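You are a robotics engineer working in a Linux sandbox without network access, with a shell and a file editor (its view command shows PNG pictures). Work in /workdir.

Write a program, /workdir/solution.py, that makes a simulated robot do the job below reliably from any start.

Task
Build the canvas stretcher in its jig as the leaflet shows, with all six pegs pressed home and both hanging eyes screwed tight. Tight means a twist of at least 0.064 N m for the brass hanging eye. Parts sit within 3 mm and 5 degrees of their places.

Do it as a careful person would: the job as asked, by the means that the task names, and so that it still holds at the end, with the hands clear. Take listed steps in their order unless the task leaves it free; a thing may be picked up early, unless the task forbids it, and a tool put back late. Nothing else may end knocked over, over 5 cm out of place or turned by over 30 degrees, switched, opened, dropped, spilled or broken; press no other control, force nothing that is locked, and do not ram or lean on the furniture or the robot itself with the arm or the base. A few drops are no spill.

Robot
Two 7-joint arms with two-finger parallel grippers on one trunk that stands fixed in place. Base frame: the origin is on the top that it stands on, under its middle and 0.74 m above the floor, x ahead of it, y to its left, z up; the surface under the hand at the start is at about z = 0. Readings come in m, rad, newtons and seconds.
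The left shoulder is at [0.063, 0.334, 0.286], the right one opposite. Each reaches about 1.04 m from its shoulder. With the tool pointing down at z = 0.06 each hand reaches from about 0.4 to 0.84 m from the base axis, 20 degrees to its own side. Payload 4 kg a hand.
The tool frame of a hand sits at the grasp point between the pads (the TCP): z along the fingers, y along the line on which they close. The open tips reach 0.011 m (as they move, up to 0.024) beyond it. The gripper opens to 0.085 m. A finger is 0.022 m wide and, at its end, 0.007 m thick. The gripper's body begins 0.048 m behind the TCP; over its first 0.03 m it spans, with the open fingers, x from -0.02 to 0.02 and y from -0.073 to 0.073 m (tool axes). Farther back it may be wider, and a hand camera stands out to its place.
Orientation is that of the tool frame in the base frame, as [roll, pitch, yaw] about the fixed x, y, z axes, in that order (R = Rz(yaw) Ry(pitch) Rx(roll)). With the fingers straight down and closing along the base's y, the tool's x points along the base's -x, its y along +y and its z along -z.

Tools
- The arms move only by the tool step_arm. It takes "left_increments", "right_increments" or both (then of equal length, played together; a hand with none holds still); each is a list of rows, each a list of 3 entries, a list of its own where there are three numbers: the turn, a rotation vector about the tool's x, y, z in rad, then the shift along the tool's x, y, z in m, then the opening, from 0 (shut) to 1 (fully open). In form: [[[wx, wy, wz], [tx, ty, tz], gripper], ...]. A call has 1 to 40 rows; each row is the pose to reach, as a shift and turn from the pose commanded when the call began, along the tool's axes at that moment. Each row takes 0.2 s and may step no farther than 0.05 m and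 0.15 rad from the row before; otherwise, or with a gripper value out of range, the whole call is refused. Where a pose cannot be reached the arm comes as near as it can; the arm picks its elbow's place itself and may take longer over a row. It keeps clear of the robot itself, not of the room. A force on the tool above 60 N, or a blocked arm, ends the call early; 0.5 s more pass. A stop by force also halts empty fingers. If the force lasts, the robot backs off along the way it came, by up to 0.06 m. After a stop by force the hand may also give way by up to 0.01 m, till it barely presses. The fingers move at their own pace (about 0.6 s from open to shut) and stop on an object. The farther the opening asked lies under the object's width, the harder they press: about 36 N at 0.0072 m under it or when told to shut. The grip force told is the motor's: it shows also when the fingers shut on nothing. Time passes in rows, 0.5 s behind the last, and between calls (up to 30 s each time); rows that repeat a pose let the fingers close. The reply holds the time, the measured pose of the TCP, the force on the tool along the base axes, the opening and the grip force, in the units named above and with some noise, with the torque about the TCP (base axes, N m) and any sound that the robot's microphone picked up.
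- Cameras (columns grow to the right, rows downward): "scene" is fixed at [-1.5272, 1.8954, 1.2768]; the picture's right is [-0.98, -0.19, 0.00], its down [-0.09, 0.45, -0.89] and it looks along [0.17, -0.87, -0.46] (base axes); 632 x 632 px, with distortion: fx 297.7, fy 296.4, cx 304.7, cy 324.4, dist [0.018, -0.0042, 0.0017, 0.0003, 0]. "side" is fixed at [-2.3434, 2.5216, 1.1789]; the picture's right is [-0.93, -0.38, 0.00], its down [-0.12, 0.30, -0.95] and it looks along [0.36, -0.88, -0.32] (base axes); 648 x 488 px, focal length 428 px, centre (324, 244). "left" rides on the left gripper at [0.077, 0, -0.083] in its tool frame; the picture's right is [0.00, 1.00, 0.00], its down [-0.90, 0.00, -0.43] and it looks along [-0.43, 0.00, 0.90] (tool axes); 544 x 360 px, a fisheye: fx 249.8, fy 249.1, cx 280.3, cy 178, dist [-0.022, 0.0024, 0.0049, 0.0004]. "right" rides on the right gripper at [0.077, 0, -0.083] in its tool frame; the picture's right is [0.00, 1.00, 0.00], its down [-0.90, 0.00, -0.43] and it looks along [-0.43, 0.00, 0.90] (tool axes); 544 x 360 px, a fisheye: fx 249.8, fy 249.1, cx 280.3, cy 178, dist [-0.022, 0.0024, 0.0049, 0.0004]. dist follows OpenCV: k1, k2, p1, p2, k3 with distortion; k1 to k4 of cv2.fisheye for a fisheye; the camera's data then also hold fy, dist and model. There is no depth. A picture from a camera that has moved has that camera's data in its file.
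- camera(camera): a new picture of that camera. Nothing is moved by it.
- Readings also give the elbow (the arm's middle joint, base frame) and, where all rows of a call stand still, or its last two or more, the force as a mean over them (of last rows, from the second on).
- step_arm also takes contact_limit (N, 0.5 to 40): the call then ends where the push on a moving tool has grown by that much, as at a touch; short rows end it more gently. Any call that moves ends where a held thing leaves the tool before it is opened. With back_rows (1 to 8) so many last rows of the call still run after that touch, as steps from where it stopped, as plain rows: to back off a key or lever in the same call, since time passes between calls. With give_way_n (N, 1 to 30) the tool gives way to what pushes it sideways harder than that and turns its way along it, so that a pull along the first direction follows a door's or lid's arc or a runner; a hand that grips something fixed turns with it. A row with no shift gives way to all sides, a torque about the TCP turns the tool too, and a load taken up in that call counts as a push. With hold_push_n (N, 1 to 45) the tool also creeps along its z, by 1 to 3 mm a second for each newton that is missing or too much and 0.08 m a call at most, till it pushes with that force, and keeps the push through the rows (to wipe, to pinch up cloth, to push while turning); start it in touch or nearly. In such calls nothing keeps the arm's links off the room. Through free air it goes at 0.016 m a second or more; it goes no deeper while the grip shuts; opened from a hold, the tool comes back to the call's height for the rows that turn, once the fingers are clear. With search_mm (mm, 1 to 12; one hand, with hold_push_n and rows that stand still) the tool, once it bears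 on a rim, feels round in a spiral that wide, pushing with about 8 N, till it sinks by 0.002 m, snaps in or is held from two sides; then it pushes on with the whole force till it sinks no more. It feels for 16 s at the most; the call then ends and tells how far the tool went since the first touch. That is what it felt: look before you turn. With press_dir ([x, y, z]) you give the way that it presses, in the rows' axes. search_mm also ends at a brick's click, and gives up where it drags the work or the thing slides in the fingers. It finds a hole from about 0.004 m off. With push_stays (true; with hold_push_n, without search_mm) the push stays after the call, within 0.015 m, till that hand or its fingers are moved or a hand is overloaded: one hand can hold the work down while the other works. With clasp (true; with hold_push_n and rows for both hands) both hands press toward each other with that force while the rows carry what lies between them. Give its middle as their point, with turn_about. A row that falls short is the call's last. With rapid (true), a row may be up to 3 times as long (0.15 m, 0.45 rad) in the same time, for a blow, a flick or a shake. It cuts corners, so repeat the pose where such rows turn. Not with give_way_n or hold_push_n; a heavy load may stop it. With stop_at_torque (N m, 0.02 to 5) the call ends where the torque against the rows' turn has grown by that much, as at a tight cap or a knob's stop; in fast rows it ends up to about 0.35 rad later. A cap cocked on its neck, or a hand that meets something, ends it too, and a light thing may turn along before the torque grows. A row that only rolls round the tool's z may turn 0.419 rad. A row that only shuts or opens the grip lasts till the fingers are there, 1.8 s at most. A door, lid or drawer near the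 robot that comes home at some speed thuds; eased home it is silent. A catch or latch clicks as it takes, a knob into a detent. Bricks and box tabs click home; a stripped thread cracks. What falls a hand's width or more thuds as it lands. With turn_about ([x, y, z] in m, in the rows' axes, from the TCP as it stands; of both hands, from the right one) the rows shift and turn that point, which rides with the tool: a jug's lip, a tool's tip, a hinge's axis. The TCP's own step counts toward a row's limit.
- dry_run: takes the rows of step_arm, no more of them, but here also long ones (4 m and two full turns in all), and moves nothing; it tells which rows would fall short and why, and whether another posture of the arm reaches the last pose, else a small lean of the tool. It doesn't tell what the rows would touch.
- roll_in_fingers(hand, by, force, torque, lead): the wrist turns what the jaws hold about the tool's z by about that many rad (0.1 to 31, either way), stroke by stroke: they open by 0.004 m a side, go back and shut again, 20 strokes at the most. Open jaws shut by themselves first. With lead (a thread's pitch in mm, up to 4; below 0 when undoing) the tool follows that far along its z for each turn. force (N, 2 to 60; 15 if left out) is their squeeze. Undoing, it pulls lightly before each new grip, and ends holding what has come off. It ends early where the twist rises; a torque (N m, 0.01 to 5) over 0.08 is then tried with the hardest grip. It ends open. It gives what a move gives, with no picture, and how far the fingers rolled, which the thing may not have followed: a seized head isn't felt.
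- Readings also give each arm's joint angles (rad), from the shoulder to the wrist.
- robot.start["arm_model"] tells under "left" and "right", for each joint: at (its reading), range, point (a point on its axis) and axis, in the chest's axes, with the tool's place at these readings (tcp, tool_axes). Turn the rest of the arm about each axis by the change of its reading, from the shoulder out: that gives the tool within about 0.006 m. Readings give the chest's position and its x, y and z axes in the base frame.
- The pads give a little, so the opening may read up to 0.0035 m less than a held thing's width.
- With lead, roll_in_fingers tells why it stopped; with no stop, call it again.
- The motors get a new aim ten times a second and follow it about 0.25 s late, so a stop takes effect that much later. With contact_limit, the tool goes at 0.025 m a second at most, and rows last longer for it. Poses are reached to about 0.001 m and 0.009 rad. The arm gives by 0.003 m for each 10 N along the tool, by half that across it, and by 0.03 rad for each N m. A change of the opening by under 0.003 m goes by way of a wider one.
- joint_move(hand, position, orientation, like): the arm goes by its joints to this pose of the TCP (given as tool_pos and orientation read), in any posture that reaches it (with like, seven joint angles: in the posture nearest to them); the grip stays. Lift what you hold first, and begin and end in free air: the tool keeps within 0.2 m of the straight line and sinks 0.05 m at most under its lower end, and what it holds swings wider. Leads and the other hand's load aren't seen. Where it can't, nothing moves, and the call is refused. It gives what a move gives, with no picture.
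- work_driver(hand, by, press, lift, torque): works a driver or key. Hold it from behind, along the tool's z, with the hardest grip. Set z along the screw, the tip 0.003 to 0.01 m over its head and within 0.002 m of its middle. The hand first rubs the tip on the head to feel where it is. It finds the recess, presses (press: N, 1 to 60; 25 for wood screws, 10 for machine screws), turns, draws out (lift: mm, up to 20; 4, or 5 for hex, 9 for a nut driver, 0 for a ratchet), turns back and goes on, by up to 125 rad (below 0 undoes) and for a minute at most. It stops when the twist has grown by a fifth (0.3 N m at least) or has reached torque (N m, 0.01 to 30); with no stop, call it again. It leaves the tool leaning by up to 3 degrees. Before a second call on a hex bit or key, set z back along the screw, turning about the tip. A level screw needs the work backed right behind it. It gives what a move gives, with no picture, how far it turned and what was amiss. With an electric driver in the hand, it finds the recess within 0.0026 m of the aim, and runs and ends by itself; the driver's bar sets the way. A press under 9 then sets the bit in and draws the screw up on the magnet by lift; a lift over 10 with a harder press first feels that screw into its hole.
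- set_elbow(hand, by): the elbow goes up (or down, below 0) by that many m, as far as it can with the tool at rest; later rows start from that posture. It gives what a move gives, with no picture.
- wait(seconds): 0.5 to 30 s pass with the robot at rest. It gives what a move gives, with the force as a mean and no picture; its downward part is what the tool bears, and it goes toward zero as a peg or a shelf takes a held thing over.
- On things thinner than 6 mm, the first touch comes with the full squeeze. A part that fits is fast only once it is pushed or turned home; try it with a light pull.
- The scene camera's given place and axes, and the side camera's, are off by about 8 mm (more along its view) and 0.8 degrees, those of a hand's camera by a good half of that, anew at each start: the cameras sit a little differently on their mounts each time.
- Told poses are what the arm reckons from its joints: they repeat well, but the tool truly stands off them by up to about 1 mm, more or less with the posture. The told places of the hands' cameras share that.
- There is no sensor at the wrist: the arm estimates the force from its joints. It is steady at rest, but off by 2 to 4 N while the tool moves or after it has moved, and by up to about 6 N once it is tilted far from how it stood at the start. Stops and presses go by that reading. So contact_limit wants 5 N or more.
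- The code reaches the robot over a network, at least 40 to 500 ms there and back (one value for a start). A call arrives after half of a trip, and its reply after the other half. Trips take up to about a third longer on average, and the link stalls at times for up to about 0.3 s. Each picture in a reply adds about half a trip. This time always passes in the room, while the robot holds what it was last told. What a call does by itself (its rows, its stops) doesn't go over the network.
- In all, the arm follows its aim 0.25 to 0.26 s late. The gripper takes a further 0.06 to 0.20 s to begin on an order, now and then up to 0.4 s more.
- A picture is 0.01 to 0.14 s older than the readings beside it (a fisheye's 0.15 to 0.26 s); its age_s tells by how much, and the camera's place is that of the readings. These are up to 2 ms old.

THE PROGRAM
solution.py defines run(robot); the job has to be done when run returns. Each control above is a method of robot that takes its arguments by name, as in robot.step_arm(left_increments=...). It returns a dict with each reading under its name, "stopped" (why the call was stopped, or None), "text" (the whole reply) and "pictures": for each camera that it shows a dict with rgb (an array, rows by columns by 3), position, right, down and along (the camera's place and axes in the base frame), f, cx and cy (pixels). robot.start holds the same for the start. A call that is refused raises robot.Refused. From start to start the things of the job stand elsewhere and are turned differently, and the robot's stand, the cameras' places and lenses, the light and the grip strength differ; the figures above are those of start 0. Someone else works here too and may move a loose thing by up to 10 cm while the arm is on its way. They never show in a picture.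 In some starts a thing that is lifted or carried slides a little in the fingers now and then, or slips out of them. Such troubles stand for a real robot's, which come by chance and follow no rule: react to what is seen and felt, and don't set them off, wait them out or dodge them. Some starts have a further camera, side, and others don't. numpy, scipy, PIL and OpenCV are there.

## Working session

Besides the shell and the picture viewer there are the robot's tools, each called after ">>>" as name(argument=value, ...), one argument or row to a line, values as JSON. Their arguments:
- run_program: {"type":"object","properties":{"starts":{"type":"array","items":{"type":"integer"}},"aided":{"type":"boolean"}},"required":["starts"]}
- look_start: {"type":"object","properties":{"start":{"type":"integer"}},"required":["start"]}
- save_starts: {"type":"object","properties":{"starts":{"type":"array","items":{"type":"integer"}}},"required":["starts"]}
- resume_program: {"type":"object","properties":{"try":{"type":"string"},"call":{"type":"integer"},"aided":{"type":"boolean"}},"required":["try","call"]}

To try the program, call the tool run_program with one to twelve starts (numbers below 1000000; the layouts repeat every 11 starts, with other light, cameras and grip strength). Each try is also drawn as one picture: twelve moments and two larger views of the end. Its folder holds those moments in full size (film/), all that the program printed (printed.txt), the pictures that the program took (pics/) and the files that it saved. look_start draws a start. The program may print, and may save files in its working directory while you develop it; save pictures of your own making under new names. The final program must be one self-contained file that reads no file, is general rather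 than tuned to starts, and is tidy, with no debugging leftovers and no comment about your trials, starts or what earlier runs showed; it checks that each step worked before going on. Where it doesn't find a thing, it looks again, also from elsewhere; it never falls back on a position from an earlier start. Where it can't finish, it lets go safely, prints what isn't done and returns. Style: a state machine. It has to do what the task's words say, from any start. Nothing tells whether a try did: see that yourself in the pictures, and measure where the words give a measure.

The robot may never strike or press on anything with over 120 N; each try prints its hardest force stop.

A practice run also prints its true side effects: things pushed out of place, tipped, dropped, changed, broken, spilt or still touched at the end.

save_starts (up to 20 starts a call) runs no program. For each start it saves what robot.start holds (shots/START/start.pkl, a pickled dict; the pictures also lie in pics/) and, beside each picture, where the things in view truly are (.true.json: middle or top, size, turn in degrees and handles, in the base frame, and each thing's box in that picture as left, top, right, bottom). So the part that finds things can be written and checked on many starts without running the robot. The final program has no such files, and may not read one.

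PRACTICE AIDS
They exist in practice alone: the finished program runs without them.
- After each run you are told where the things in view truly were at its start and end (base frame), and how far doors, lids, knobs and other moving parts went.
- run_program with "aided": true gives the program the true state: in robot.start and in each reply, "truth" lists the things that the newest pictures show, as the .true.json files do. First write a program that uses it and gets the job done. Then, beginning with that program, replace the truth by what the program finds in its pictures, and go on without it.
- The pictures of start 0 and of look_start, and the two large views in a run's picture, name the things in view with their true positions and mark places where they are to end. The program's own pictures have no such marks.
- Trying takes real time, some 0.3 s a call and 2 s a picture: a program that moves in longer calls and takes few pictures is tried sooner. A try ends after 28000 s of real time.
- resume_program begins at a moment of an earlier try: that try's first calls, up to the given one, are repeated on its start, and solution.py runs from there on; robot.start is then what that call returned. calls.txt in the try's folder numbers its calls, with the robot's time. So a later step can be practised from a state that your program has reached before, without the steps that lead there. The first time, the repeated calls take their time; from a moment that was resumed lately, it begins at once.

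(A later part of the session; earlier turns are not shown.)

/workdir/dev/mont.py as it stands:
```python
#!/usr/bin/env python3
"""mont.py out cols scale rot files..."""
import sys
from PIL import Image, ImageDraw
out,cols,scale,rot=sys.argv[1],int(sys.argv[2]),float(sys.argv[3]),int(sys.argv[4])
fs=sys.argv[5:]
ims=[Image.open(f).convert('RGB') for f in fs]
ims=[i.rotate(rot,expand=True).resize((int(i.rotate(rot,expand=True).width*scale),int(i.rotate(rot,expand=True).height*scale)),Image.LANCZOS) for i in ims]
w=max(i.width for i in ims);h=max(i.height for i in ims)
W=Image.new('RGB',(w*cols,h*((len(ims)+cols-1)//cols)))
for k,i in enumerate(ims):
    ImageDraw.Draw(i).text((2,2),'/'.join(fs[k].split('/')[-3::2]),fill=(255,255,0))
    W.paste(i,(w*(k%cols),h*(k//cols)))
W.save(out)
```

>>> run_program(
  starts=[0,6,10],
  aided=true,
)

```text
start 0: the program ran to its end; ended at 99 s after 45 calls; force stops 0; side effects: none; picture: runs/003_start0/film.png
truly, at the start (base frame, m): long stretcher bar middle [0.3, 0.3, 0.015], turned 1.0 degrees; long stretcher bar middle [0.496, 0.398, 0.009], turned 171.0 degrees; narrow cross brace middle [0.303, 0.172, 0.015], turned 1.0 degrees; short stretcher bar middle [0.303, -0.288, 0.015], turned 0.0 degrees; short stretcher bar middle [0.303, -0.35, 0.015], turned 0.0 degrees; wooden peg middle [0.09, -0.511, 0.014], turned 125.0 degrees; wooden peg middle [0.3, -0.52, 0.014], turned -136.0 degrees; wooden peg middle [0.539, -0.311, 0.014], turned 165.0 degrees; wooden peg middle [0.439, -0.48, 0.014], turned -91.0 degrees; wooden peg middle [0.478, -0.482, 0.008], turned 97.0 degrees; wooden peg middle [0.48, -0.545, 0.014], turned -2.0 degrees; brass hanging eye middle [0.477, -0.406, 0.004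], turned 168.0 degrees; brass hanging eye middle [0.157, -0.25, 0.004], turned -17.0 degrees; stretcher jig middle [0.303, -0.06, 0.013], turned -90.0 degrees; stretcher leaflet middle [0.593, -0.06, 0.133], turned -90.0 degrees; peg board middle [0.303, -0.385, 0.013], turned -90.0 degrees
truly, at the end (base frame, m): long stretcher bar middle [0.3, 0.3, 0.015], turned 1.0 degrees; long stretcher bar middle [0.496, 0.398, 0.009], turned 171.0 degrees; narrow cross brace middle [0.303, 0.172, 0.015], turned 1.0 degrees; short stretcher bar middle [0.303, -0.288, 0.015], turned 0.0 degrees; short stretcher bar middle [0.303, -0.35, 0.015], turned 0.0 degrees; wooden peg middle [0.09, -0.511, 0.014], turned 125.0 degrees; wooden peg middle [0.3, -0.52, 0.014], turned -136.0 degrees; wooden peg middle [0.539, -0.311, 0.014], turned 165.0 degrees; wooden peg middle [0.439, -0.48, 0.014], turned -91.0 degrees; wooden peg middle [0.478, -0.482, 0.008], turned 97.0 degrees; wooden peg middle [0.48, -0.545, 0.014], turned -2.0 degrees; brass hanging eye middle [0.477, -0.406, 0.004], turned 168.0 degrees; brass hanging eye middle [0.157, -0.25, 0.004], turned -17.0 degrees; peg board middle [0.303, -0.385, 0.013], turned -90.0 degrees; bar board middle [0.302, 0.236, 0.003], turned -89.0 degrees; stretcher jig middle [0.303, -0.06, 0.013], turned -90.0 degrees
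truly, parts that move: white picture box front wall turns from 90 (shut) to 0 (open) degrees: -0 at the start, -0 to -0 on the way, -0 at the end
 robot's body; short by 0.031 m and 0.105 rad; no clear posture reaches the last pose from here; it does with the tool turned by [-0.524, 0.0, 0.0] rad about the base axes)", 'left hand would fall short': "row 12, 13 (row 12: the arm would meet the robot's body; short by 0.031 m and 0.105 rad; no clear posture reaches the last pose from here; it does with the tool turned by [-0.524, 0.0, 0.0] rad about the base axes)", 'pictures': {}}
go [0.35 0.05 0.25] left t 59.2 [0.3504, 0.0503, 0.2499] [-3.138, 0.598, -0.538] F [-1.2, -0.6, 0.8] M [-0.04, -0.12, -0.24] gap 0.0851 0.1 q [0.639, 0.721, -0.115, 1.169, -0.04, 1.841, -0.209] None
go [ 0.35 -0.1   0.15] left t 62.1 [0.3483, -0.1004, 0.1501] [3.134, 0.606, -0.548] F [-1.3, -0.7, -0.2] M [0.06, 0.01, -0.18] gap 0.0851 0.0 q [0.831, 1.108, -0.124, 0.695, -0.108, 1.908, -0.379] None
go [0.35 0.1  0.25] left t 68.0 [0.3501, 0.1002, 0.2503] [-3.136, 0.003, 3.137] F [-0.5, -1.2, -0.2] M [0.37, -0.02, -0.02] gap 0.0851 0.1 q [0.026, 0.302, -0.819, 1.799, 0.243, 1.136, 2.222] None
go [0.35 0.1  0.35] left t 71.5 [0.3494, 0.0987, 0.3495] [3.123, 1.298, 3.122] F [0.1, 0.3, -1.0] M [0.25, -0.04, -0.22] gap 0.0851 0.1 q [0.824, 0.283, -0.923, 2.407, 1.414, 1.607, 0.525] None
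go [0.35 0.25 0.25] left t 73.5 [0.3494, 0.1316, 0.3292] [3.117, 1.3, 3.121] F [-1.4, -0.2, 0.6] M [0.35, 0.16, -0.13] gap 0.0851 0.0 q [0.796, 0.328, -0.988, 2.529, 1.401, 1.644, 0.377] None
   >> left hand out of reach, approached as far as the arm can: row 2 (row 2: joint 4 at its end (1 is at the shoulder); short by 0.033 m and 0.0 rad)
go [0.35 0.25 0.25] left t 78.3 [0.3507, 0.2499, 0.2498] [-3.135, 0.002, 3.138] F [0.4, -0.7, 1.2] M [0.36, -0.05, -0.02] gap 0.0851 0.0 q [0.578, 0.045, 0.335, 2.012, -0.024, 1.082, 2.913] None
jm left t 91.7 [0.3503, 0.1002, 0.1997] [3.14, 0.0, 1.0] F [-0.9, 0.0, 0.4] M [0.11, -0.15, -0.05] gap 0.0851 0.0 q [1.299, 0.332, 0.82, 1.936, -0.288, 0.993, -1.346] None
elbow left t 94.6 [0.3503, 0.1002, 0.1997] [3.14, -0.001, 0.998] F [0.1, -0.3, -0.1] M [0.16, 0.05, -0.07] gap 0.0851 0.0 q [1.639, 0.761, 1.623, 1.944, -0.787, 1.337, -0.768] None
go [0.35 0.2  0.2 ] left t 96.3 [0.3491, 0.2004, 0.2003] [3.14, 0.002, 1.0] F [-0.6, -1.2, 0.7] M [0.37, -0.06, -0.03] gap 0.0851 0.1 q [1.531, 0.635, 1.693, 2.096, -0.681, 1.223, -0.541] None
go [0.35 0.1  0.2 ] left t 98.7 [0.3511, 0.1005, 0.2] [3.14, 0.0, 1.0] F [0.4, 0.6, 1.2] M [0.05, 0.01, -0.15] gap 0.0851 0.0 q [1.635, 0.761, 1.621, 1.943, -0.787, 1.337, -0.768] None

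start 6: the program ran to its end; ended at 89 s after 45 calls; force stops 0; side effects: none; picture: runs/003_start6/film.png
truly, at the start (base frame, m): long stretcher bar middle [0.328, 0.403, 0.012], turned -23.0 degrees; long stretcher bar middle [0.315, 0.242, 0.015], turned -3.0 degrees; narrow cross brace middle [0.312, 0.178, 0.015], turned -3.0 degrees; short stretcher bar middle [0.353, -0.288, 0.015], turned 0.0 degrees; short stretcher bar middle [0.353, -0.35, 0.015], turned 0.0 degrees; wooden peg middle [0.521, -0.343, 0.014], turned -137.0 degrees; wooden peg middle [0.433, -0.546, 0.014], turned 92.0 degrees; wooden peg middle [0.174, -0.211, 0.014], turned -35.0 degrees; wooden peg middle [0.274, -0.536, 0.014], turned -38.0 degrees; wooden peg middle [0.516, -0.301, 0.014], turned 132.0 degrees; wooden peg middle [0.328, -0.537, 0.008], turned -177.0 degrees; brass hanging eye middle [0.221, -0.507, 0.009], turned -12.0 degrees; brass hanging eye middle [0.517, -0.142, 0.004], turned 159.0 degrees; peg board middle [0.353, -0.385, 0.013], turned -90.0 degrees; stretcher jig middle [0.353, -0.06, 0.013], turned -90.0 degrees; bar board middle [0.315, 0.242, 0.003], turned -93.0 degrees
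truly, at the end (base frame, m): long stretcher bar middle [0.328, 0.403, 0.012], turned -23.0 degrees; long stretcher bar middle [0.315, 0.242, 0.015], turned -3.0 degrees; narrow cross brace middle [0.312, 0.178, 0.015], turned -3.0 degrees; short stretcher bar middle [0.353, -0.288, 0.015], turned 0.0 degrees; short stretcher bar middle [0.353, -0.35, 0.015], turned 0.0 degrees; wooden peg middle [0.521, -0.343, 0.014], turned -137.0 degrees; wooden peg middle [0.433, -0.546, 0.014], turned 92.0 degrees; wooden peg middle [0.174, -0.211, 0.014], turned -35.0 degrees; wooden peg middle [0.274, -0.536, 0.014], turned -38.0 degrees; wooden peg middle [0.516, -0.301, 0.014], turned 132.0 degrees; wooden peg middle [0.328, -0.537, 0.008], turned -177.0 degrees; brass hanging eye middle [0.221, -0.507, 0.009], turned -12.0 degrees; brass hanging eye middle [0.517, -0.142, 0.004], turned 159.0 degrees; peg board middle [0.353, -0.385, 0.013], turned -90.0 degrees; bar board middle [0.315, 0.242, 0.003], turned -93.0 degrees; stretcher jig middle [0.353, -0.06, 0.013], turned -90.0 degrees
s body; short by 0.031 m and 0.105 rad; no clear posture reaches the last pose from here; it does with the tool turned by [-0.524, 0.0, 0.0] rad about the base axes)", 'left hand would fall short': "row 12, 13 (row 12: the arm would meet the robot's body; short by 0.031 m and 0.105 rad; no clear posture reaches the last pose from here; it does with the tool turned by [-0.524, 0.0, 0.0] rad about the base axes)", 'pictures': {}}
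go [0.35 0.05 0.25] left t 51.7 [0.3504, 0.0498, 0.2504] [3.136, 0.606, -0.541] F [-1.2, 1.4, -0.3] M [-0.27, -0.33, 0.08] gap 0.0851 0.1 q [0.635, 0.724, -0.115, 1.164, -0.047, 1.85, -0.206] None
go [ 0.35 -0.1   0.15] left t 54.0 [0.3498, -0.0998, 0.149] [-3.136, 0.597, -0.539] F [0.6, 2.0, 0.7] M [-0.3, -0.12, 0.11] gap 0.0851 0.0 q [0.834, 1.103, -0.119, 0.702, -0.105, 1.899, -0.382] None
go [0.35 0.1  0.25] left t 59.6 [0.3506, 0.1008, 0.2508] [-3.136, 0.007, 3.14] F [-0.7, 0.1, -1.0] M [-0.2, -0.13, -0.07] gap 0.0851 0.0 q [0.026, 0.3, -0.817, 1.799, 0.243, 1.136, 2.222] None
go [0.35 0.1  0.35] left t 62.7 [0.3505, 0.0986, 0.3502] [3.129, 1.293, 3.124] F [-2.6, -1.6, -1.1] M [0.12, -0.07, 0.17] gap 0.0851 0.1 q [0.78, 0.281, -0.965, 2.409, 1.422, 1.606, 0.532] None
go [0.35 0.25 0.25] left t 64.4 [0.3503, 0.1322, 0.3278] [3.122, 1.294, 3.117] F [-3.2, -1.1, -1.1] M [0.1, -0.22, 0.17] gap 0.0851 0.2 q [0.768, 0.326, -1.012, 2.536, 1.41, 1.637, 0.379] None
   >> left hand out of reach, approached as far as the arm can: row 2 (row 2: joint 4 at its end (1 is at the shoulder); short by 0.034 m and 0.0 rad)
go [0.35 0.25 0.25] left t 68.8 [0.3495, 0.2499, 0.2498] [-3.138, -0.002, 3.142] F [-1.1, 0.0, 0.1] M [-0.03, -0.2, 0.11] gap 0.0851 0.0 q [0.504, 0.047, 0.255, 2.011, -0.017, 1.086, 2.899] None
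jm left t 82.0 [0.3498, 0.1, 0.1997] [-3.141, -0.002, 1.002] F [0.3, 1.2, 0.5] M [-0.27, 0.02, -0.01] gap 0.0851 0.0 q [1.304, 0.333, 0.824, 1.936, -0.29, 0.993, -1.349] None
elbow left t 84.6 [0.3499, 0.0999, 0.1997] [3.141, -0.002, 1.0] F [-0.5, 1.5, -1.0] M [-0.34, -0.08, -0.03] gap 0.0851 0.1 q [1.641, 0.757, 1.62, 1.944, -0.784, 1.333, -0.775] None
go [0.35 0.2  0.2 ] left t 86.2 [0.3501, 0.2004, 0.1998] [3.14, 0.0, 1.002] F [-0.2, -1.3, -0.6] M [0.05, -0.01, 0.02] gap 0.0851 0.1 q [1.527, 0.635, 1.688, 2.094, -0.681, 1.222, -0.545] None
go [0.35 0.1  0.2 ] left t 88.4 [0.3501, 0.1003, 0.2002] [3.14, -0.002, 1.002] F [-1.2, 2.2, -0.4] M [-0.37, -0.18, -0.02] gap 0.0851 0.1 q [1.641, 0.759, 1.623, 1.944, -0.784, 1.335, -0.773] None

start 10: the program ran to its end; ended at 83 s after 45 calls; force stops 0; side effects: none; picture: runs/003_start10/film.png
truly, at the start (base frame, m): long stretcher bar middle [0.347, 0.41, 0.014], turned -22.0 degrees; long stretcher bar middle [0.375, 0.289, 0.015], turned 1.0 degrees; narrow cross brace middle [0.471, 0.245, 0.015], turned -2.0 degrees; short stretcher bar middle [0.319, -0.278, 0.015], turned 2.0 degrees; short stretcher bar middle [0.321, -0.34, 0.015], turned 2.0 degrees; wooden peg middle [0.076, -0.24, 0.014], turned 25.0 degrees; wooden peg middle [0.43, -0.391, 0.023], turned -41.0 degrees; wooden peg middle [0.284, -0.519, 0.008], turned 169.0 degrees; wooden peg middle [0.536, -0.406, 0.014], turned 33.0 degrees; wooden peg middle [0.391, -0.557, 0.014], turned 32.0 degrees; wooden peg middle [0.147, -0.288, 0.014], turned 126.0 degrees; brass hanging eye middle [0.176, -0.46, 0.004], turned -95.0 degrees; brass hanging eye middle [0.205, -0.556, 0.004], turned 142.0 degrees; peg board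 middle [0.322, -0.375, 0.013], turned -88.0 degrees; stretcher jig middle [0.303, -0.06, 0.013], turned -90.0 degrees; stretcher leaflet middle [0.602, -0.05, 0.133], turned -90.0 degrees
truly, at the end (base frame, m): long stretcher bar middle [0.347, 0.41, 0.014], turned -22.0 degrees; long stretcher bar middle [0.375, 0.289, 0.015], turned 1.0 degrees; narrow cross brace middle [0.471, 0.245, 0.015], turned -2.0 degrees; short stretcher bar middle [0.319, -0.278, 0.015], turned 2.0 degrees; short stretcher bar middle [0.321, -0.34, 0.015], turned 2.0 degrees; wooden peg middle [0.076, -0.24, 0.014], turned 25.0 degrees; wooden peg middle [0.43, -0.391, 0.023], turned -41.0 degrees; wooden peg middle [0.284, -0.519, 0.008], turned 169.0 degrees; wooden peg middle [0.536, -0.406, 0.014], turned 33.0 degrees; wooden peg middle [0.391, -0.557, 0.014], turned 32.0 degrees; wooden peg middle [0.147, -0.288, 0.014], turned 126.0 degrees; brass hanging eye middle [0.176, -0.46, 0.004], turned -95.0 degrees; brass hanging eye middle [0.205, -0.556, 0.004], turned 142.0 degrees; peg board middle [0.322, -0.375, 0.013], turned -88.0 degrees; stretcher jig middle [0.303, -0.06, 0.013], turned -90.0 degrees; bar board middle [0.375, 0.289, 0.003], turned -89.0 degrees
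truly, parts that move: white picture box right side turns from 90 (shut) to 0 (open) degrees: 0 at the start, 0 to 0 on the way, 0 at the end; white picture box lid turns from 90 (shut) to 0 (open) degrees: 0 at the start, 0 to 0 on the way, 0 at the end
 body; short by 0.031 m and 0.105 rad; no clear posture reaches the last pose from here; it does with the tool turned by [-0.524, 0.0, 0.0] rad about the base axes)", 'left hand would fall short': "row 12, 13 (row 12: the arm would meet the robot's body; short by 0.031 m and 0.105 rad; no clear posture reaches the last pose from here; it does with the tool turned by [-0.524, 0.0, 0.0] rad about the base axes)", 'pictures': {}}
go [0.35 0.05 0.25] left t 46.3 [0.3493, 0.0501, 0.2503] [-3.138, 0.597, -0.545] F [0.7, 0.7, 1.4] M [-0.27, -0.07, 0.05] gap 0.0852 0.0 q [0.644, 0.719, -0.112, 1.173, -0.04, 1.841, -0.204] None
go [ 0.35 -0.1   0.15] left t 49.0 [0.3505, -0.1002, 0.1508] [3.136, 0.6, -0.543] F [0.7, 1.2, 0.9] M [-0.35, -0.12, 0.18] gap 0.0852 0.1 q [0.829, 1.105, -0.117, 0.696, -0.112, 1.904, -0.379] None
go [0.35 0.1  0.25] left t 54.2 [0.35, 0.1001, 0.2505] [3.142, 0.005, -3.14] F [0.3, -0.1, 0.9] M [-0.06, 0.09, 0.12] gap 0.0852 0.0 q [0.038, 0.302, -0.808, 1.796, 0.243, 1.141, 2.215] None
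go [0.35 0.1  0.35] left t 57.8 [0.3505, 0.0999, 0.3489] [-3.137, 1.295, -3.135] F [2.4, -2.0, -1.2] M [0.31, -0.19, 0.2] gap 0.0852 0.2 q [0.812, 0.281, -0.932, 2.41, 1.417, 1.604, 0.518] None
go [0.35 0.25 0.25] left t 59.1 [0.3501, 0.1319, 0.3284] [-3.133, 1.297, -3.133] F [1.6, -2.2, -0.5] M [0.21, -0.06, 0.31] gap 0.0852 0.0 q [0.799, 0.318, -0.972, 2.532, 1.408, 1.627, 0.372] None
   >> left hand out of reach, approached as far as the arm can: row 2 (row 2: joint 4 at its end (1 is at the shoulder); short by 0.035 m and 0.0 rad)
go [0.35 0.25 0.25] left t 63.0 [0.3494, 0.2498, 0.2511] [-3.138, 0.002, 3.14] F [-0.1, 0.1, -0.6] M [-0.07, 0.04, 0.07] gap 0.0852 0.0 q [0.525, 0.044, 0.276, 2.009, -0.017, 1.087, 2.901] None
jm left t 76.0 [0.3498, 0.1004, 0.1998] [3.14, 0.0, 0.998] F [1.0, -0.1, 0.5] M [-0.08, 0.09, -0.01] gap 0.0852 0.1 q [1.295, 0.33, 0.813, 1.937, -0.284, 0.991, -1.349] None
elbow left t 78.5 [0.3499, 0.1003, 0.1998] [3.14, -0.002, 0.998] F [-0.4, -0.7, 0.1] M [-0.05, -0.03, 0.12] gap 0.0852 0.0 q [1.641, 0.759, 1.623, 1.946, -0.785, 1.333, -0.768] None
go [0.35 0.2  0.2 ] left t 80.7 [0.3496, 0.1995, 0.2002] [3.14, -0.002, 0.998] F [-0.5, -0.1, -0.6] M [-0.08, -0.11, 0.03] gap 0.0852 0.1 q [1.532, 0.639, 1.691, 2.093, -0.681, 1.225, -0.543] None
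go [0.35 0.1  0.2 ] left t 82.7 [0.3516, 0.1007, 0.1999] [-3.135, 0.005, 1.007] F [0.2, -0.7, -0.9] M [0.05, -0.05, 0.13] gap 0.0852 0.1 q [1.623, 0.761, 1.614, 1.936, -0.785, 1.349, -0.773] None
```

```bash
cd /workdir; ls runs runs/*_start0; cat runs/003_start0/printed.txt
```

```text
runs:
002_start0
003_start0
003_start10
003_start6

runs/002_start0:
calls.txt
film
film.png
pics
printed.txt
solution.py

runs/003_start0:
calls.txt
film
film.png
log.pkl
pics
printed.txt
solution.py
/workdir/runs/003_start0 True 2
go [0.33 0.12 0.15] left t 2.2 [0.3297, 0.12, 0.1504] [3.142, 0.0, -3.141] F [-0.4, -0.6, 0.1] M [0.27, -0.05, -0.15] gap 0.0851 0.0 q [0.325, 0.335, -0.419, 2.068, 0.192, 0.773, 2.279] None
go [0.33 0.12 0.15] left t 6.0 [0.3304, 0.1197, 0.1505] [3.14, 0.004, -1.941] F [-0.6, -1.1, 0.0] M [0.25, 0.0, -0.22] gap 0.0851 0.1 q [0.571, 0.309, -0.112, 2.072, 0.052, 0.766, 1.227] None
go [0.33 0.12 0.15] left t 11.9 [0.3302, 0.1199, 0.1496] [-3.138, 0.004, 1.939] F [-0.2, 0.1, 0.7] M [0.11, 0.0, -0.18] gap 0.0851 0.0 q [-0.108, 0.529, -1.058, 2.056, 0.593, 0.897, 3.063] None
go [0.33 0.2  0.21] left t 15.9 [0.3295, 0.1999, 0.2102] [-3.142, 0.0, -3.138] F [-0.7, -1.2, -0.5] M [0.29, -0.21, -0.23] gap 0.0851 0.0 q [-0.459, 0.239, -1.061, 2.068, 0.255, 0.97, 2.402] None
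go [0.35 0.06 0.15] left t 18.7 [0.3503, 0.0601, 0.149] [3.138, -0.501, 3.138] F [-0.6, -0.1, -0.3] M [0.15, 0.09, -0.15] gap 0.0851 0.1 q [0.073, 0.876, -0.883, 1.517, 0.274, 1.365, 2.182] None
go [0.36 0.12 0.12] left t 22.3 [0.3593, 0.1199, 0.1206] [-3.136, 0.405, -3.133] F [0.7, 0.2, 1.9] M [0.31, 0.12, 0.03] gap 0.0851 0.0 q [0.644, 0.337, -0.271, 2.344, 1.126, 0.443, 1.215] None
go [0.33 0.12 0.2 ] left t 25.1 [0.3308, 0.1201, 0.1998] [-3.142, 0.002, 3.14] F [0.7, -1.1, 0.2] M [0.3, 0.06, -0.06] gap 0.0851 0.0 q [-0.012, 0.326, -0.845, 1.972, 0.297, 0.969, 2.166] None
go [ 0.35 -0.42  0.15] right t 27.5 [0.3493, -0.42, 0.1507] [-3.14, 0.002, 3.142] F [-0.9, 0.0, 0.2] M [-0.03, -0.06, 0.12] gap 0.0851 0.0 q [0.262, 0.255, 0.684, 2.211, -0.236, 0.744, -2.559] None
go [ 0.35 -0.42  0.15] right t 31.4 [0.3506, -0.4202, 0.1499] [3.138, -0.002, -1.944] F [-1.9, 0.9, -0.3] M [-0.31, -0.32, 0.23] gap 0.0851 0.0 q [0.047, 0.239, 0.421, 2.197, -0.141, 0.733, -1.475] None
go [ 0.35 -0.42  0.15] right t 37.4 [0.3507, -0.4198, 0.1491] [3.141, 0.0, 1.941] F [-1.5, 1.1, -0.8] M [-0.34, -0.29, 0.05] gap 0.0851 0.0 q [0.74, 0.674, 1.573, 2.218, -0.785, 1.08, -3.07] None
go [ 0.35 -0.34  0.21] right t 41.3 [0.3494, -0.34, 0.2111] [-3.14, -0.002, -3.14] F [-0.8, -0.3, -0.5] M [0.01, 0.01, 0.03] gap 0.0851 0.1 q [1.213, 0.475, 1.717, 2.143, -0.522, 1.133, -2.381] None
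go [ 0.37 -0.48  0.15] right t 44.2 [0.3708, -0.4804, 0.149] [3.136, -0.499, -3.138] F [-1.6, 0.3, -1.2] M [-0.23, -0.18, 0.24] gap 0.0851 0.0 q [0.344, 0.913, 1.196, 1.688, -0.469, 1.466, -2.157] None
go [ 0.38 -0.42  0.12] right t 48.2 [0.3793, -0.42, 0.1204] [-3.136, 0.402, -3.136] F [-1.3, 1.2, -1.6] M [-0.17, -0.27, 0.03] gap 0.0851 0.1 q [0.035, 0.244, 0.553, 2.531, -1.471, 0.307, -1.248] None
go [ 0.35 -0.42  0.2 ] right t 51.5 [0.3503, -0.4197, 0.1998] [3.14, 0.005, 3.138] F [-1.2, 0.5, -0.1] M [-0.16, -0.18, 0.06] gap 0.0851 0.1 q [0.613, 0.19, 1.075, 2.129, -0.216, 0.929, -2.559] None
DRY right [0.15, -0.317, 0.05] {'stopped': None, 'text': 'right hand would fall short: row 4, 5, 6, 7 (row 4: joint 4, 7 at its end (1 is at the shoulder); short by 0.012 m and 0.0 rad; no clear posture reaches the last pose from here)', 'right hand would fall short': 'row 4, 5, 6, 7 (row 4: joint 4, 7 at its end (1 is at the shoulder); short by 0.012 m and 0.0 rad; no clear posture reaches the last pose from here)', 'pictures': {}}
DRY right [0.15, -0.317, 0.05] {'stopped': None, 'text': 'every row is in reach', 'every row is in reach': '', 'pictures': {}}
DRY right [0.25, -0.39, 0.05] {'stopped': None, 'text': 'right hand would fall short: row 4, 5 (row 4: joint 4 at its end (1 is at the shoulder); short by 0.005 m and 0.0 rad; no clear posture reaches the last pose from here; it does with the tool turned by [-0.192, 0.192, 0.0] rad about the base axes)', 'right hand would fall short': 'row 4, 5 (row 4: joint 4 at its end (1 is at the shoulder); short by 0.005 m and 0.0 rad; no clear posture reaches the last pose from here; it does with the tool turned by [-0.192, 0.192, 0.0] rad about the base axes)', 'pictures': {}}
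DRY left [0.15, -0.317, 0.05] {'stopped': None, 'text': "left hand would fall short: row 12, 13 (row 12: the arm would meet the robot's body; short by 0.02 m and 0.07 rad; no clear posture reaches the last pose from here)", 'left hand would fall short': "row 12, 13 (row 12: the arm would meet the robot's body; short by 0.02 m and 0.07 rad; no clear posture reaches the last pose from here)", 'pictures': {}}
DRY left [0.076, -0.24, 0.05] {'stopped': None, 'text': "left hand would fall short: row 12, 13 (row 12: the arm would meet the robot's body; short by 0.031 m and 0.105 rad; no clear posture reaches the last pose from here; it does with the tool turned by [-0.524, 0.0, 0.0] rad about the base axes)", 'left hand would fall short': "row 12, 13 (row 12: the arm would meet the robot's body; short by 0.031 m and 0.105 rad; no clear posture reaches the last pose from here; it does with the tool turned by [-0.524, 0.0, 0.0] rad about the base axes)", 'pictures': {}}
go [0.35 0.05 0.25] left t 59.2 [0.3504, 0.0503, 0.2499] [-3.138, 0.598, -0.538] F [-1.2, -0.6, 0.8] M [-0.04, -0.12, -0.24] gap 0.0851 0.1 q [0.639, 0.721, -0.115, 1.169, -0.04, 1.841, -0.209] None
go [ 0.35 -0.1   0.15] left t 62.1 [0.3483, -0.1004, 0.1501] [3.134, 0.606, -0.548] F [-1.3, -0.7, -0.2] M [0.06, 0.01, -0.18] gap 0.0851 0.0 q [0.831, 1.108, -0.124, 0.695, -0.108, 1.908, -0.379] None
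go [0.35 0.1  0.25] left t 68.0 [0.3501, 0.1002, 0.2503] [-3.136, 0.003, 3.137] F [-0.5, -1.2, -0.2] M [0.37, -0.02, -0.02] gap 0.0851 0.1 q [0.026, 0.302, -0.819, 1.799, 0.243, 1.136, 2.222] None
go [0.35 0.1  0.35] left t 71.5 [0.3494, 0.0987, 0.3495] [3.123, 1.298, 3.122] F [0.1, 0.3, -1.0] M [0.25, -0.04, -0.22] gap 0.0851 0.1 q [0.824, 0.283, -0.923, 2.407, 1.414, 1.607, 0.525] None
go [0.35 0.25 0.25] left t 73.5 [0.3494, 0.1316, 0.3292] [3.117, 1.3, 3.121] F [-1.4, -0.2, 0.6] M [0.35, 0.16, -0.13] gap 0.0851 0.0 q [0.796, 0.328, -0.988, 2.529, 1.401, 1.644, 0.377] None
   >> left hand out of reach, approached as far as the arm can: row 2 (row 2: joint 4 at its end (1 is at the shoulder); short by 0.033 m and 0.0 rad)
go [0.35 0.25 0.25] left t 78.3 [0.3507, 0.2499, 0.2498] [-3.135, 0.002, 3.138] F [0.4, -0.7, 1.2] M [0.36, -0.05, -0.02] gap 0.0851 0.0 q [0.578, 0.045, 0.335, 2.012, -0.024, 1.082, 2.913] None
jm left t 91.7 [0.3503, 0.1002, 0.1997] [3.14, 0.0, 1.0] F [-0.9, 0.0, 0.4] M [0.11, -0.15, -0.05] gap 0.0851 0.0 q [1.299, 0.332, 0.82, 1.936, -0.288, 0.993, -1.346] None
elbow left t 94.6 [0.3503, 0.1002, 0.1997] [3.14, -0.001, 0.998] F [0.1, -0.3, -0.1] M [0.16, 0.05, -0.07] gap 0.0851 0.0 q [1.639, 0.761, 1.623, 1.944, -0.787, 1.337, -0.768] None
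go [0.35 0.2  0.2 ] left t 96.3 [0.3491, 0.2004, 0.2003] [3.14, 0.002, 1.0] F [-0.6, -1.2, 0.7] M [0.37, -0.06, -0.03] gap 0.0851 0.1 q [1.531, 0.635, 1.693, 2.096, -0.681, 1.223, -0.541] None
go [0.35 0.1  0.2 ] left t 98.7 [0.3511, 0.1005, 0.2] [3.14, 0.0, 1.0] F [0.4, 0.6, 1.2] M [0.05, 0.01, -0.15] gap 0.0851 0.0 q [1.635, 0.761, 1.621, 1.943, -0.787, 1.337, -0.768] None
```

```bash
cd /workdir; P=runs/003_start0/pics; ls $P/*.png | tr '\n' ' '; python3 dev/mont.py /tmp/m.png 2 1.5 180 $(ls $P/*_left.png | tail -4)
```

```text
runs/003_start0/pics/000_left.png runs/003_start0/pics/000_right.png runs/003_start0/pics/000_scene.png runs/003_start0/pics/000_side.png runs/003_start0/pics/002_left.png runs/003_start0/pics/005_left.png runs/003_start0/pics/008_left.png runs/003_start0/pics/010_left.png runs/003_start0/pics/013_left.png runs/003_start0/pics/015_left.png runs/003_start0/pics/019_right.png runs/003_start0/pics/022_right.png runs/003_start0/pics/025_right.png runs/003_start0/pics/027_right.png runs/003_start0/pics/030_right.png runs/003_start0/pics/032_right.png runs/003_start0/pics/042_left.png runs/003_start0/pics/044_left.png runs/003_start0/pics/048_left.png runs/003_start0/pics/051_left.png 
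```

View /tmp/m.png

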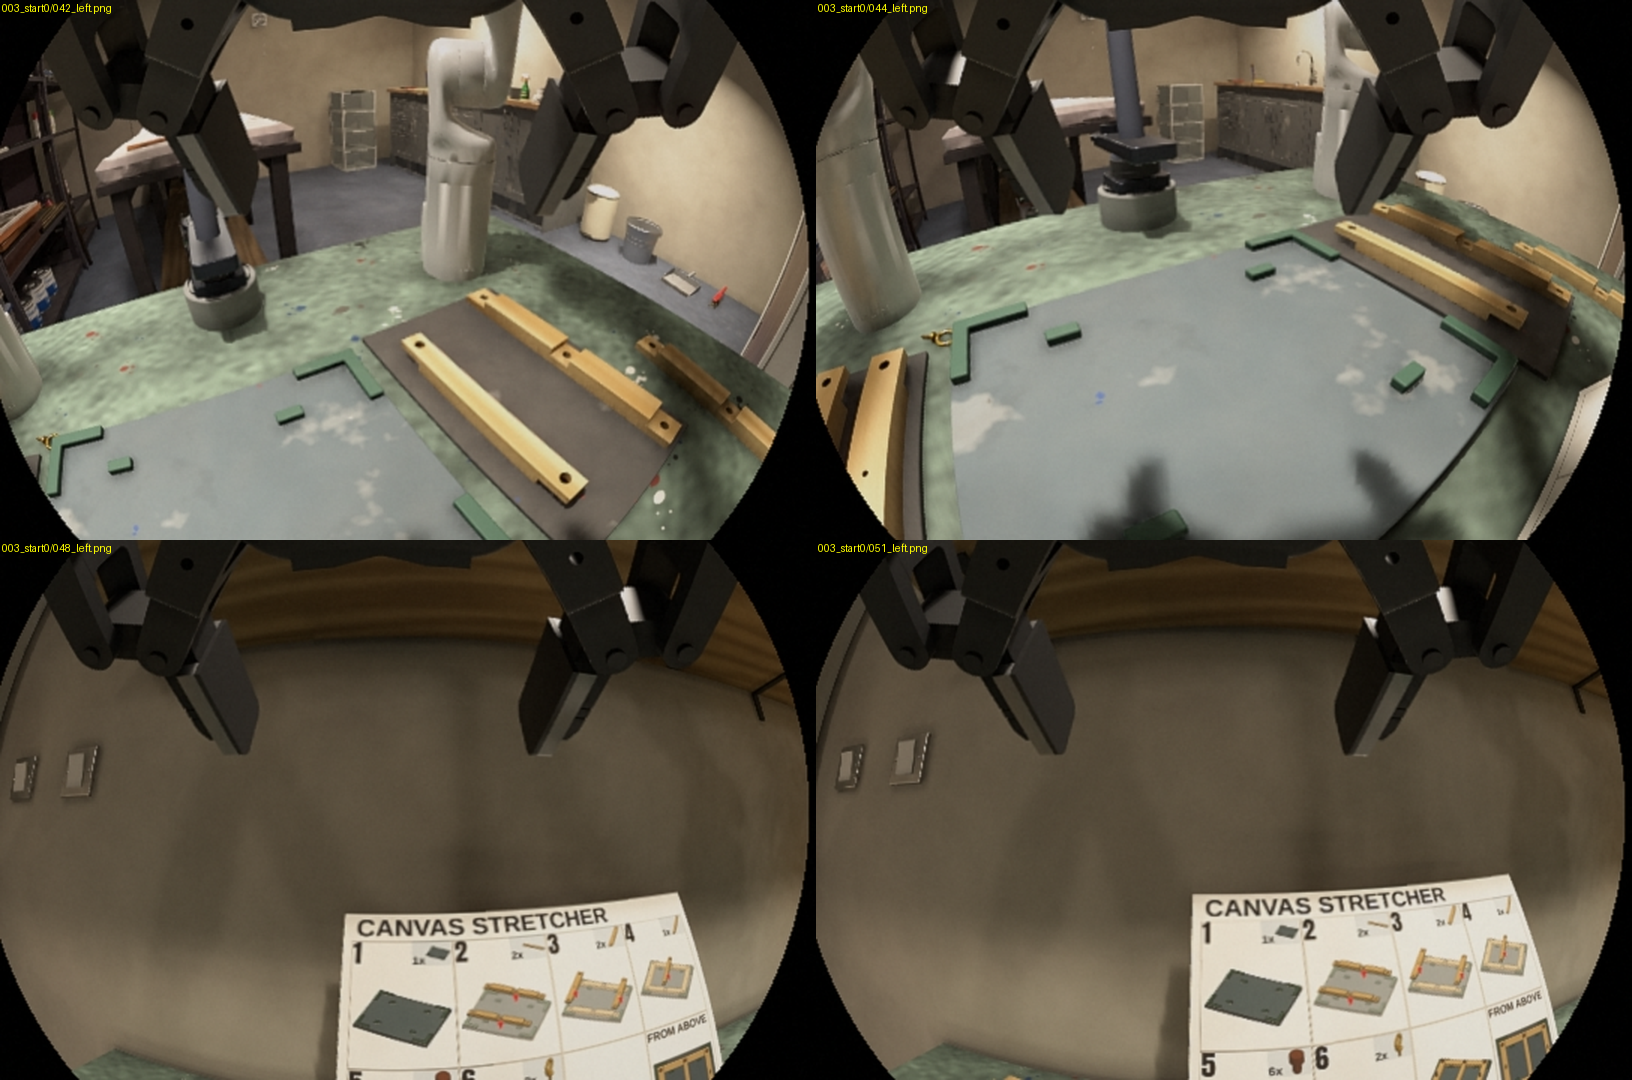

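```bash
cd /workdir && cat > dev/vis0.py <<'EOF'
import numpy as np, cv2, pickle
from scipy.spatial.transform import Rotation as Rot
from scipy.optimize import least_squares
def Rof(o): return Rot.from_euler('xyz',o).as_matrix()
class View:
    def __init__(s,pic,fix=np.zeros(6)):
        s.pic=pic; s.rgb=pic.get('rgb')
        s.f=np.array([pic['f'],pic.get('fy',pic['f'])]); s.c=np.array([pic['cx'],pic['cy']])
        s.k=np.array(pic.get('dist',np.zeros(5))); s.fish=pic.get('model')=='fisheye'
        R=np.array([pic['right'],pic['down'],pic['along']]).T
        u,_,vt=np.linalg.svd(R); s.R0=u@vt; s.p0=np.array(pic['position'])
        s.set(fix)
    def set(s,fix):
        s.R=s.R0@Rot.from_rotvec(fix[3:]).as_matrix(); s.p=s.p0+s.R0@fix[:3]; return s
    def project(s,P):
        c=(np.asarray(P)-s.p)@s.R
        if s.fish:
            r=np.hypot(c[...,0],c[...,1])+1e-12; th=np.arctan2(r,c[...,2]); t2=th*th;k=s.k
            d=th*(1+t2*(k[0]+t2*(k[1]+t2*(k[2]+t2*k[3]))))
            return c[...,:2]*(d/r)[...,None]*s.f+s.c
        x,y=c[...,0]/c[...,2],c[...,1]/c[...,2]; r2=x*x+y*y;k=s.k
        g=1+k[0]*r2+k[1]*r2*r2
        return np.stack([x*g+2*k[2]*x*y+k[3]*(r2+2*x*x),y*g+k[2]*(r2+2*y*y)+2*k[3]*x*y],-1)*s.f+s.c
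    def ray(s,uv):
        n=(np.asarray(uv,float)-s.c)/s.f
        if s.fish:
            d=np.hypot(n[...,0],n[...,1])+1e-12; th=d.copy();k=s.k
            for _ in range(8):
                t2=th*th; th=d/(1+t2*(k[0]+t2*(k[1]+t2*(k[2]+t2*k[3]))))
            c=np.concatenate([n*(np.sin(th)/d)[...,None],np.cos(th)[...,None]],-1)
        else:
            u=cv2.undistortPoints(n.reshape(-1,1,2),np.eye(3),s.k).reshape(n.shape)
            c=np.concatenate([u,np.ones(u.shape[:-1]+(1,))],-1); c/=np.linalg.norm(c,axis=-1,keepdims=True)
        return c@s.R.T
    def at(s,uv,z):
        r=s.ray(uv); return s.p+r*((z-s.p[2])/r[...,2])[...,None]
    def top(s,lo,hi,z,res,img=None):
        xs=np.arange(lo[0],hi[0],res); ys=np.arange(lo[1],hi[1],res)
        P=np.stack([*np.meshgrid(xs,ys,indexing='ij'),np.full((len(xs),len(ys)),z)],-1)
        uv=s.project(P).astype(np.float32)
        return cv2.remap(s.rgb if img is None else img,uv[...,0],uv[...,1],cv2.INTER_CUBIC if img is None else cv2.INTER_NEAREST)
def tri(views,uvs):
    A=np.zeros((3,3));b=np.zeros(3)
    for v,uv in zip(views,uvs):
        r=v.ray(uv);M=np.eye(3)-np.outer(r,r);A+=M;b+=M@v.p
    return np.linalg.solve(A,b)
def load(run):
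    return pickle.load(open(f'/workdir/runs/{run}/log.pkl','rb'))
def shots(log,h):
    return [(r['pictures'][h],r.get('state')) for n,k,r in log if n=='camera' and k['camera']==h]
EOF
cat > /tmp/t.py <<'EOF'
import sys; sys.path.insert(0,'/workdir/dev')
from vis0 import *
L=load('003_start0'); P=L[0][2]['pictures']
side,scene=View(P['side']),View(P['scene'])
def s1(x,y): return (20+x/4,110+y/4)
def s2(x,y): return (20+(x-960)/4,190+y/4)
print('table near-left corner',tri([side,scene],[s1(437,682),s2(1393,797)]))
print('table far-left',tri([side,scene],[s1(108,614),s2(990,741)]), side.at(s1(108,614),0), scene.at(s2(990,741),0))
print('shelf right front',tri([side,scene],[s1(895,140),s2(1713,148)]))
print('pole top',tri([side,scene],[s1(625,128),s2(1517,195)]))
print('pole bend',tri([side,scene],[s1(630,205),s2(1535,280)]))
print('pole foot',tri([side,scene],[s1(603,520),s2(1528,575)]))
print('pole head front',tri([side,scene],[s1(583,150),s2(1475,213)]))
print('leaflet top left',tri([side,scene],[s1(279,425),s2(1158,508)]))
for z in (0.55,0.58,0.6,0.62,0.65): print(z,side.at(s1(135,270),z),side.at(s1(38,260),z), side.at(s1(520,205),z))
S=shots(L,'left')
v1,v2=View(S[-2][0]),View(S[-1][0])
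def m(x,y): return (543-x/1.5,359-y/1.5)
print('leaflet tl',tri([v1,v2],[m(345,913-540),m(1192-816,895-540)]),'tr',tri([v1,v2],[m(678,893-540),m(1508-816,875-540)]))
for xw in (0.72,0.75,0.78):
    r=v1.ray(m(400,635-540)); print(xw,v1.p+r*(xw-v1.p[0])/r[0])
v1,v2=View(S[-4][0]),View(S[-3][0])
print('pole base',v1.at(m(222,330),0),v1.at(m(187,310),0),v1.at(m(258,303),0))
print('arm base',v1.at(m(455,281),0),v1.at(m(423,264),0),v1.at(m(484,268),0))
print('plate',tri([v1,v2],[m(215,265),m(1152-816,150)]))
# tool frame camera
for pic,st in S[:3]:
    R=Rof(st['left_orientation']);p=np.array(st['left_tool_pos']);v=View(pic)
    print(R.T@(v.p-p),(R.T@v.R).T.round(4).tolist())
EOF
python3 /tmp/t.py
```

```text
table near-left corner [-0.12892819  0.59291116  0.01505913]
table far-left [0.58380413 0.63623627 0.05345551] [0.70060318 0.5408381  0.        ] [0.69439525 0.59001605 0.        ]
shelf right front [ 0.56097157 -2.0097668   0.61301125]
pole top [-0.08225078 -0.08015601  0.85010338]
pole bend [-0.16021407  0.0233899   0.72544439]
pole foot [0.00239757 0.01826522 0.10283332]
pole head front [ 0.01087594 -0.07247265  0.81100273]
leaflet top left [0.56255135 0.2429216  0.30338661]
0.55 [1.04930418 0.10227046 0.55      ] [1.35189716 0.09624692 0.55      ] [ 1.00537918 -0.93478987  0.55      ]
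0.58 [0.88746426 0.21767813 0.58      ] [1.17562284 0.21194194 0.58      ] [ 0.84563459 -0.769912    0.58      ]
0.6 [0.77957098 0.29461658 0.6       ] [1.05810664 0.28907194 0.6       ] [ 0.73913819 -0.65999341  0.6       ]
0.62 [0.6716777  0.37155503 0.62      ] [0.94059043 0.36620195 0.62      ] [ 0.6326418  -0.55007483  0.62      ]
0.65 [0.50983778 0.48696271 0.65      ] [0.76431612 0.48189696 0.65      ] [ 0.4728972  -0.38519695  0.65      ]
leaflet tl [0.65127354 0.15274461 0.25857189] tr [ 0.65787772 -0.28700626  0.25469733]
0.72 [0.72       0.08842508 0.65627949]
0.75 [0.75       0.08784144 0.67900083]
0.78 [0.78       0.08725779 0.70172218]
pole base [ 0.05342753 -0.02017802  0.        ] [-0.01626657 -0.06259003  0.        ] [1.76469477e-02 3.70912681e-02 5.55111512e-17]
arm base [0.10533796 0.2965551  0.        ] [0.04136614 0.28555851 0.        ] [0.09901043 0.35914047 0.        ]
plate [ 0.07094212 -0.00716012  0.09755362]
[ 0.07770046 -0.00078805 -0.08369969] [[0.0011, 1.0, -0.0008], [-0.9022, 0.0006, -0.4313], [-0.4313, 0.0011, 0.9022]]
[ 0.07784529  0.00036313 -0.08371158] [[0.0014, 1.0, 0.0004], [-0.9029, 0.0014, -0.4299], [-0.4299, 0.0003, 0.9029]]
[ 0.07629383 -0.00139279 -0.08390138] [[0.0039, 1.0, -0.0013], [-0.9035, 0.003, -0.4286], [-0.4286, 0.0028, 0.9035]]
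```

```bash
cd /workdir && cat > dev/cal0.py <<'EOF'
import sys; sys.path.insert(0,'/workdir/dev')
from vis0 import *
import time
def finger_mask(shape):
    m=np.full(shape[:2],255,np.uint8)
    m[205:,:215]=0; m[205:,345:]=0; m[325:]=0
    yy,xx=np.mgrid[:shape[0],:shape[1]]
    m[np.hypot(xx-280,yy-178)>255]=0
    m[:2]=0;m[:,-2:]=0
    return m
def tracks(views,c,half=0.22,res=0.001):
    lo,hi=np.array(c)-half,np.array(c)+half
    T=[];M=[]
    for v in views:
        g=cv2.cvtColor(v.rgb,cv2.COLOR_RGB2GRAY).astype(np.float32)
        t=np.log(np.maximum(v.top(lo,hi,0.008,res,None).astype(np.float32).mean(2),0)+20)
        t=cv2.GaussianBlur(t,(0,0),1.0)-cv2.GaussianBlur(t,(0,0),8)
        T.append(np.clip(128+300*t,0,255).astype(np.uint8))
        M.append(cv2.erode(v.top(lo,hi,0.008,res,finger_mask(v.rgb.shape)),np.ones((21,21),np.uint8)))
    obs=[]
    p0=cv2.goodFeaturesToTrack(T[0],400,0.01,8,mask=M[0],blockSize=7)
    out=np.full((len(views),len(p0),2),np.nan)
    def topix(v,p): return v.project(np.c_[lo[0]+p[:,1]*res,lo[1]+p[:,0]*res,np.full(len(p),0.008)])
    out[0]=topix(views[0],p0[:,0])
    for i in range(1,len(views)):
        p1,ok,_=cv2.calcOpticalFlowPyrLK(T[0],T[i],p0,None,winSize=(15,15),maxLevel=2)
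        pb,ok2,_=cv2.calcOpticalFlowPyrLK(T[i],T[0],p1,None,winSize=(15,15),maxLevel=2)
        ij=np.clip(p1[:,0].round().astype(int),0,T[0].shape[0]-1)
        good=(ok[:,0]&ok2[:,0]).astype(bool)&(np.linalg.norm(pb-p0,axis=2)[:,0]<0.5)&(M[i][ij[:,1],ij[:,0]]>0)
        out[i,good]=topix(views[i],p1[good,0])
    return out,T
def solve(views,uv,verbose=True):
    keep=(~np.isnan(uv[...,0])).sum(0)>=3; uv=uv[:,keep]; seen=~np.isnan(uv[...,0])
    rays=np.array([v.set(np.zeros(6)).ray(np.nan_to_num(u))@v.R for v,u in zip(views,uv)])
    def pts(fix,w):
        d=np.array([r@v.set(fix).R.T for v,r in zip(views,rays)]); p=np.array([v.p for v in views])
        M=(np.eye(3)-d[...,None]*d[...,None,:])*w[...,None,None]
        X=np.linalg.solve(M.sum(0)+1e-9*np.eye(3),np.einsum('vnij,vj->ni',M,p)[...,None])[...,0]
        e=X-p[:,None]; e/=np.linalg.norm(e,axis=-1,keepdims=True)
        return X,(e-d)*250
    w=seen*1.0; fix=np.zeros(6)
    for sc in (3,1.5,0.7,0.5,0.5):
        r=least_squares(lambda f:(pts(f,w)[1]*np.sqrt(w)[...,None]).ravel(),fix,x_scale=0.001,max_nfev=5)
        fix=r.x; X,e=pts(fix,w); en=np.linalg.norm(e,axis=-1)
        w=seen/(1+(en/sc)**2)**2
    return fix,X,en,seen,w
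if __name__=='__main__':
  for run in sys.argv[1:]:
    L=load(run)
    for h,c in (('left',[0.36,0.12]),('right',[0.38,-0.42])):
        t=time.time()
        V=[View(p) for p,s in shots(L,h)[:6]]
        uv,T=tracks(V,c)
        fix,X,en,seen,w=solve(V,uv)
        print(run,h,'n',seen.sum(1),'fix mm',(fix[:3]*1e3).round(2),'deg',np.degrees(fix[3:]).round(2),'med',[round(float(np.median(e[s])),2) for e,s in zip(en,seen)],round(time.time()-t,1))
        g=w.sum(0)>2; hist,ed=np.histogram(X[g,2]*1e3,np.arange(-5,30,1.0)); print('   ',hist)
        for sub in ([0,1,2,3],[0,3,4,5],[0,1,3,4]):
            f=solve([V[i] for i in sub],uv[sub])[0]; print('     ',sub,(f[:3]*1e3).round(2),np.degrees(f[3:]).round(2))
  cv2.imwrite('/tmp/m.png',np.vstack([np.hstack(T[:3]),np.hstack(T[3:])]))
EOF
python3 dev/cal0.py 003_start0 003_start6 003_start10
```

```text
003_start0 left n [63 34 39 51 27 36] fix mm [-3.15  2.72  6.13] deg [-0.5   0.28 -0.18] med [0.1, 0.19, 0.16, 0.11, 0.14, 0.32] 0.3
    [ 0  0  0  0  0  2  2  2  1  0  0  0  0  1  0  0  0  0  0  0  1  1 21  6
  1  0  2  1  1  1  0  0  0  0]
      [0, 1, 2, 3] [  -2.3  -143.73  311.87] [-0.47  0.12 -0.12]
      [0, 3, 4, 5] [34.3   3.42  6.59] [-0.42  0.27 -0.24]
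      [0, 1, 3, 4] [-3.33  2.63  5.95] [-0.48  0.3  -0.13]
003_start0 right n [59 36 20 36 20 41] fix mm [0.45 0.14 3.29] deg [-0.25  0.33  0.29] med [0.18, 0.1, 0.1, 0.08, 0.2, 0.24] 0.3
    [ 0  0  0  0  2 15  5  1  0  0  1  1  0  0  0  1  0  0  0  0  0  0  0  1
  0  0  0  0  0  0  0 10  3  0]
      [0, 1, 2, 3] [ 0.49  3.09 -1.98] [-0.22  0.32  0.19]
      [0, 3, 4, 5] [-118.72   -1.6     2.21] [-0.22  0.39  0.18]
      [0, 1, 3, 4] [-0.37  1.5   2.33] [-0.02  0.53  0.07]
003_start6 left n [68 36 26 54 35 41] fix mm [-0.11 -0.11 -6.35] deg [-0.11  0.09 -0.02] med [0.12, 0.16, 0.19, 0.14, 0.09, 0.19] 0.3
    [ 0  0  0  0  2  4  4  1  0  1  2  1  2  0  0  0  0  0  0  0  1  2  6 11
  0  1  1  1  0  4  3  2  0  0]
      [0, 1, 2, 3] [  0.08 -38.05  73.81] [-0.14  0.04  0.09]
      [0, 3, 4, 5] [30.84  0.27 -6.  ] [-0.21  0.09  0.02]
      [0, 1, 3, 4] [-0.07 -1.09 -6.5 ] [-0.3   0.09  0.1 ]
003_start6 right n [73 34 39 54 37 42] fix mm [ 5.1   3.77 -4.77] deg [ 0.13  0.41 -0.39] med [0.29, 0.21, 0.22, 0.18, 0.16, 0.3] 0.3
    [ 0  0  0  0  0  3  6 10  1  0  0  0  0  1  0  0  0  0  0  1  1  0  0  0
  0  1  0  1  0  5  2  5  9  0]
      [0, 1, 2, 3] [   3.97   57.97 -118.09] [ 0.2   0.77 -1.02]
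      [0, 3, 4, 5] [160.48   3.84  -3.34] [ 0.05  0.35 -0.2 ]
      [0, 1, 3, 4] [ 4.74  2.94 -5.28] [-0.18  0.41 -0.47]
003_start10 left n [85 46 49 72 41 38] fix mm [-1.35  3.34 -0.69] deg [-0.2   0.43 -0.39] med [0.22, 0.14, 0.18, 0.14, 0.11, 0.29] 0.3
    [ 0  0  0  0  0  3 10  2  0  0  1  0  0  0  0  0  0  0  0  0  1  5  7 21
  2  1  2  0  0  3  2  1  0  0]
      [0, 1, 2, 3] [ -1.39   7.96 -11.62] [-0.32  0.45 -0.35]
      [0, 3, 4, 5] [101.55   6.07  -0.78] [ 0.4   0.42 -0.43]
      [0, 1, 3, 4] [-1.3   3.33 -1.04] [-0.22  0.4  -0.46]
003_start10 right n [47 24 20 41 25 23] fix mm [-2.58 -2.96  4.86] deg [ 0.12 -0.07 -0.01] med [0.18, 0.1, 0.29, 0.16, 0.13, 0.27] 0.3
    [0 0 2 4 3 7 0 0 1 0 0 0 0 0 0 0 0 0 0 0 1 0 0 1 0 0 0 3 3 6 9 0 0 0]
      [0, 1, 2, 3] [ -2.55  32.76 -65.73] [ 0.58 -0.07 -0.17]
      [0, 3, 4, 5] [58.77 -3.48  5.6 ] [-0.29 -0.06  0.02]
      [0, 1, 3, 4] [-3.09 -1.38  5.1 ] [ 0.48  0.08 -0.13]
```

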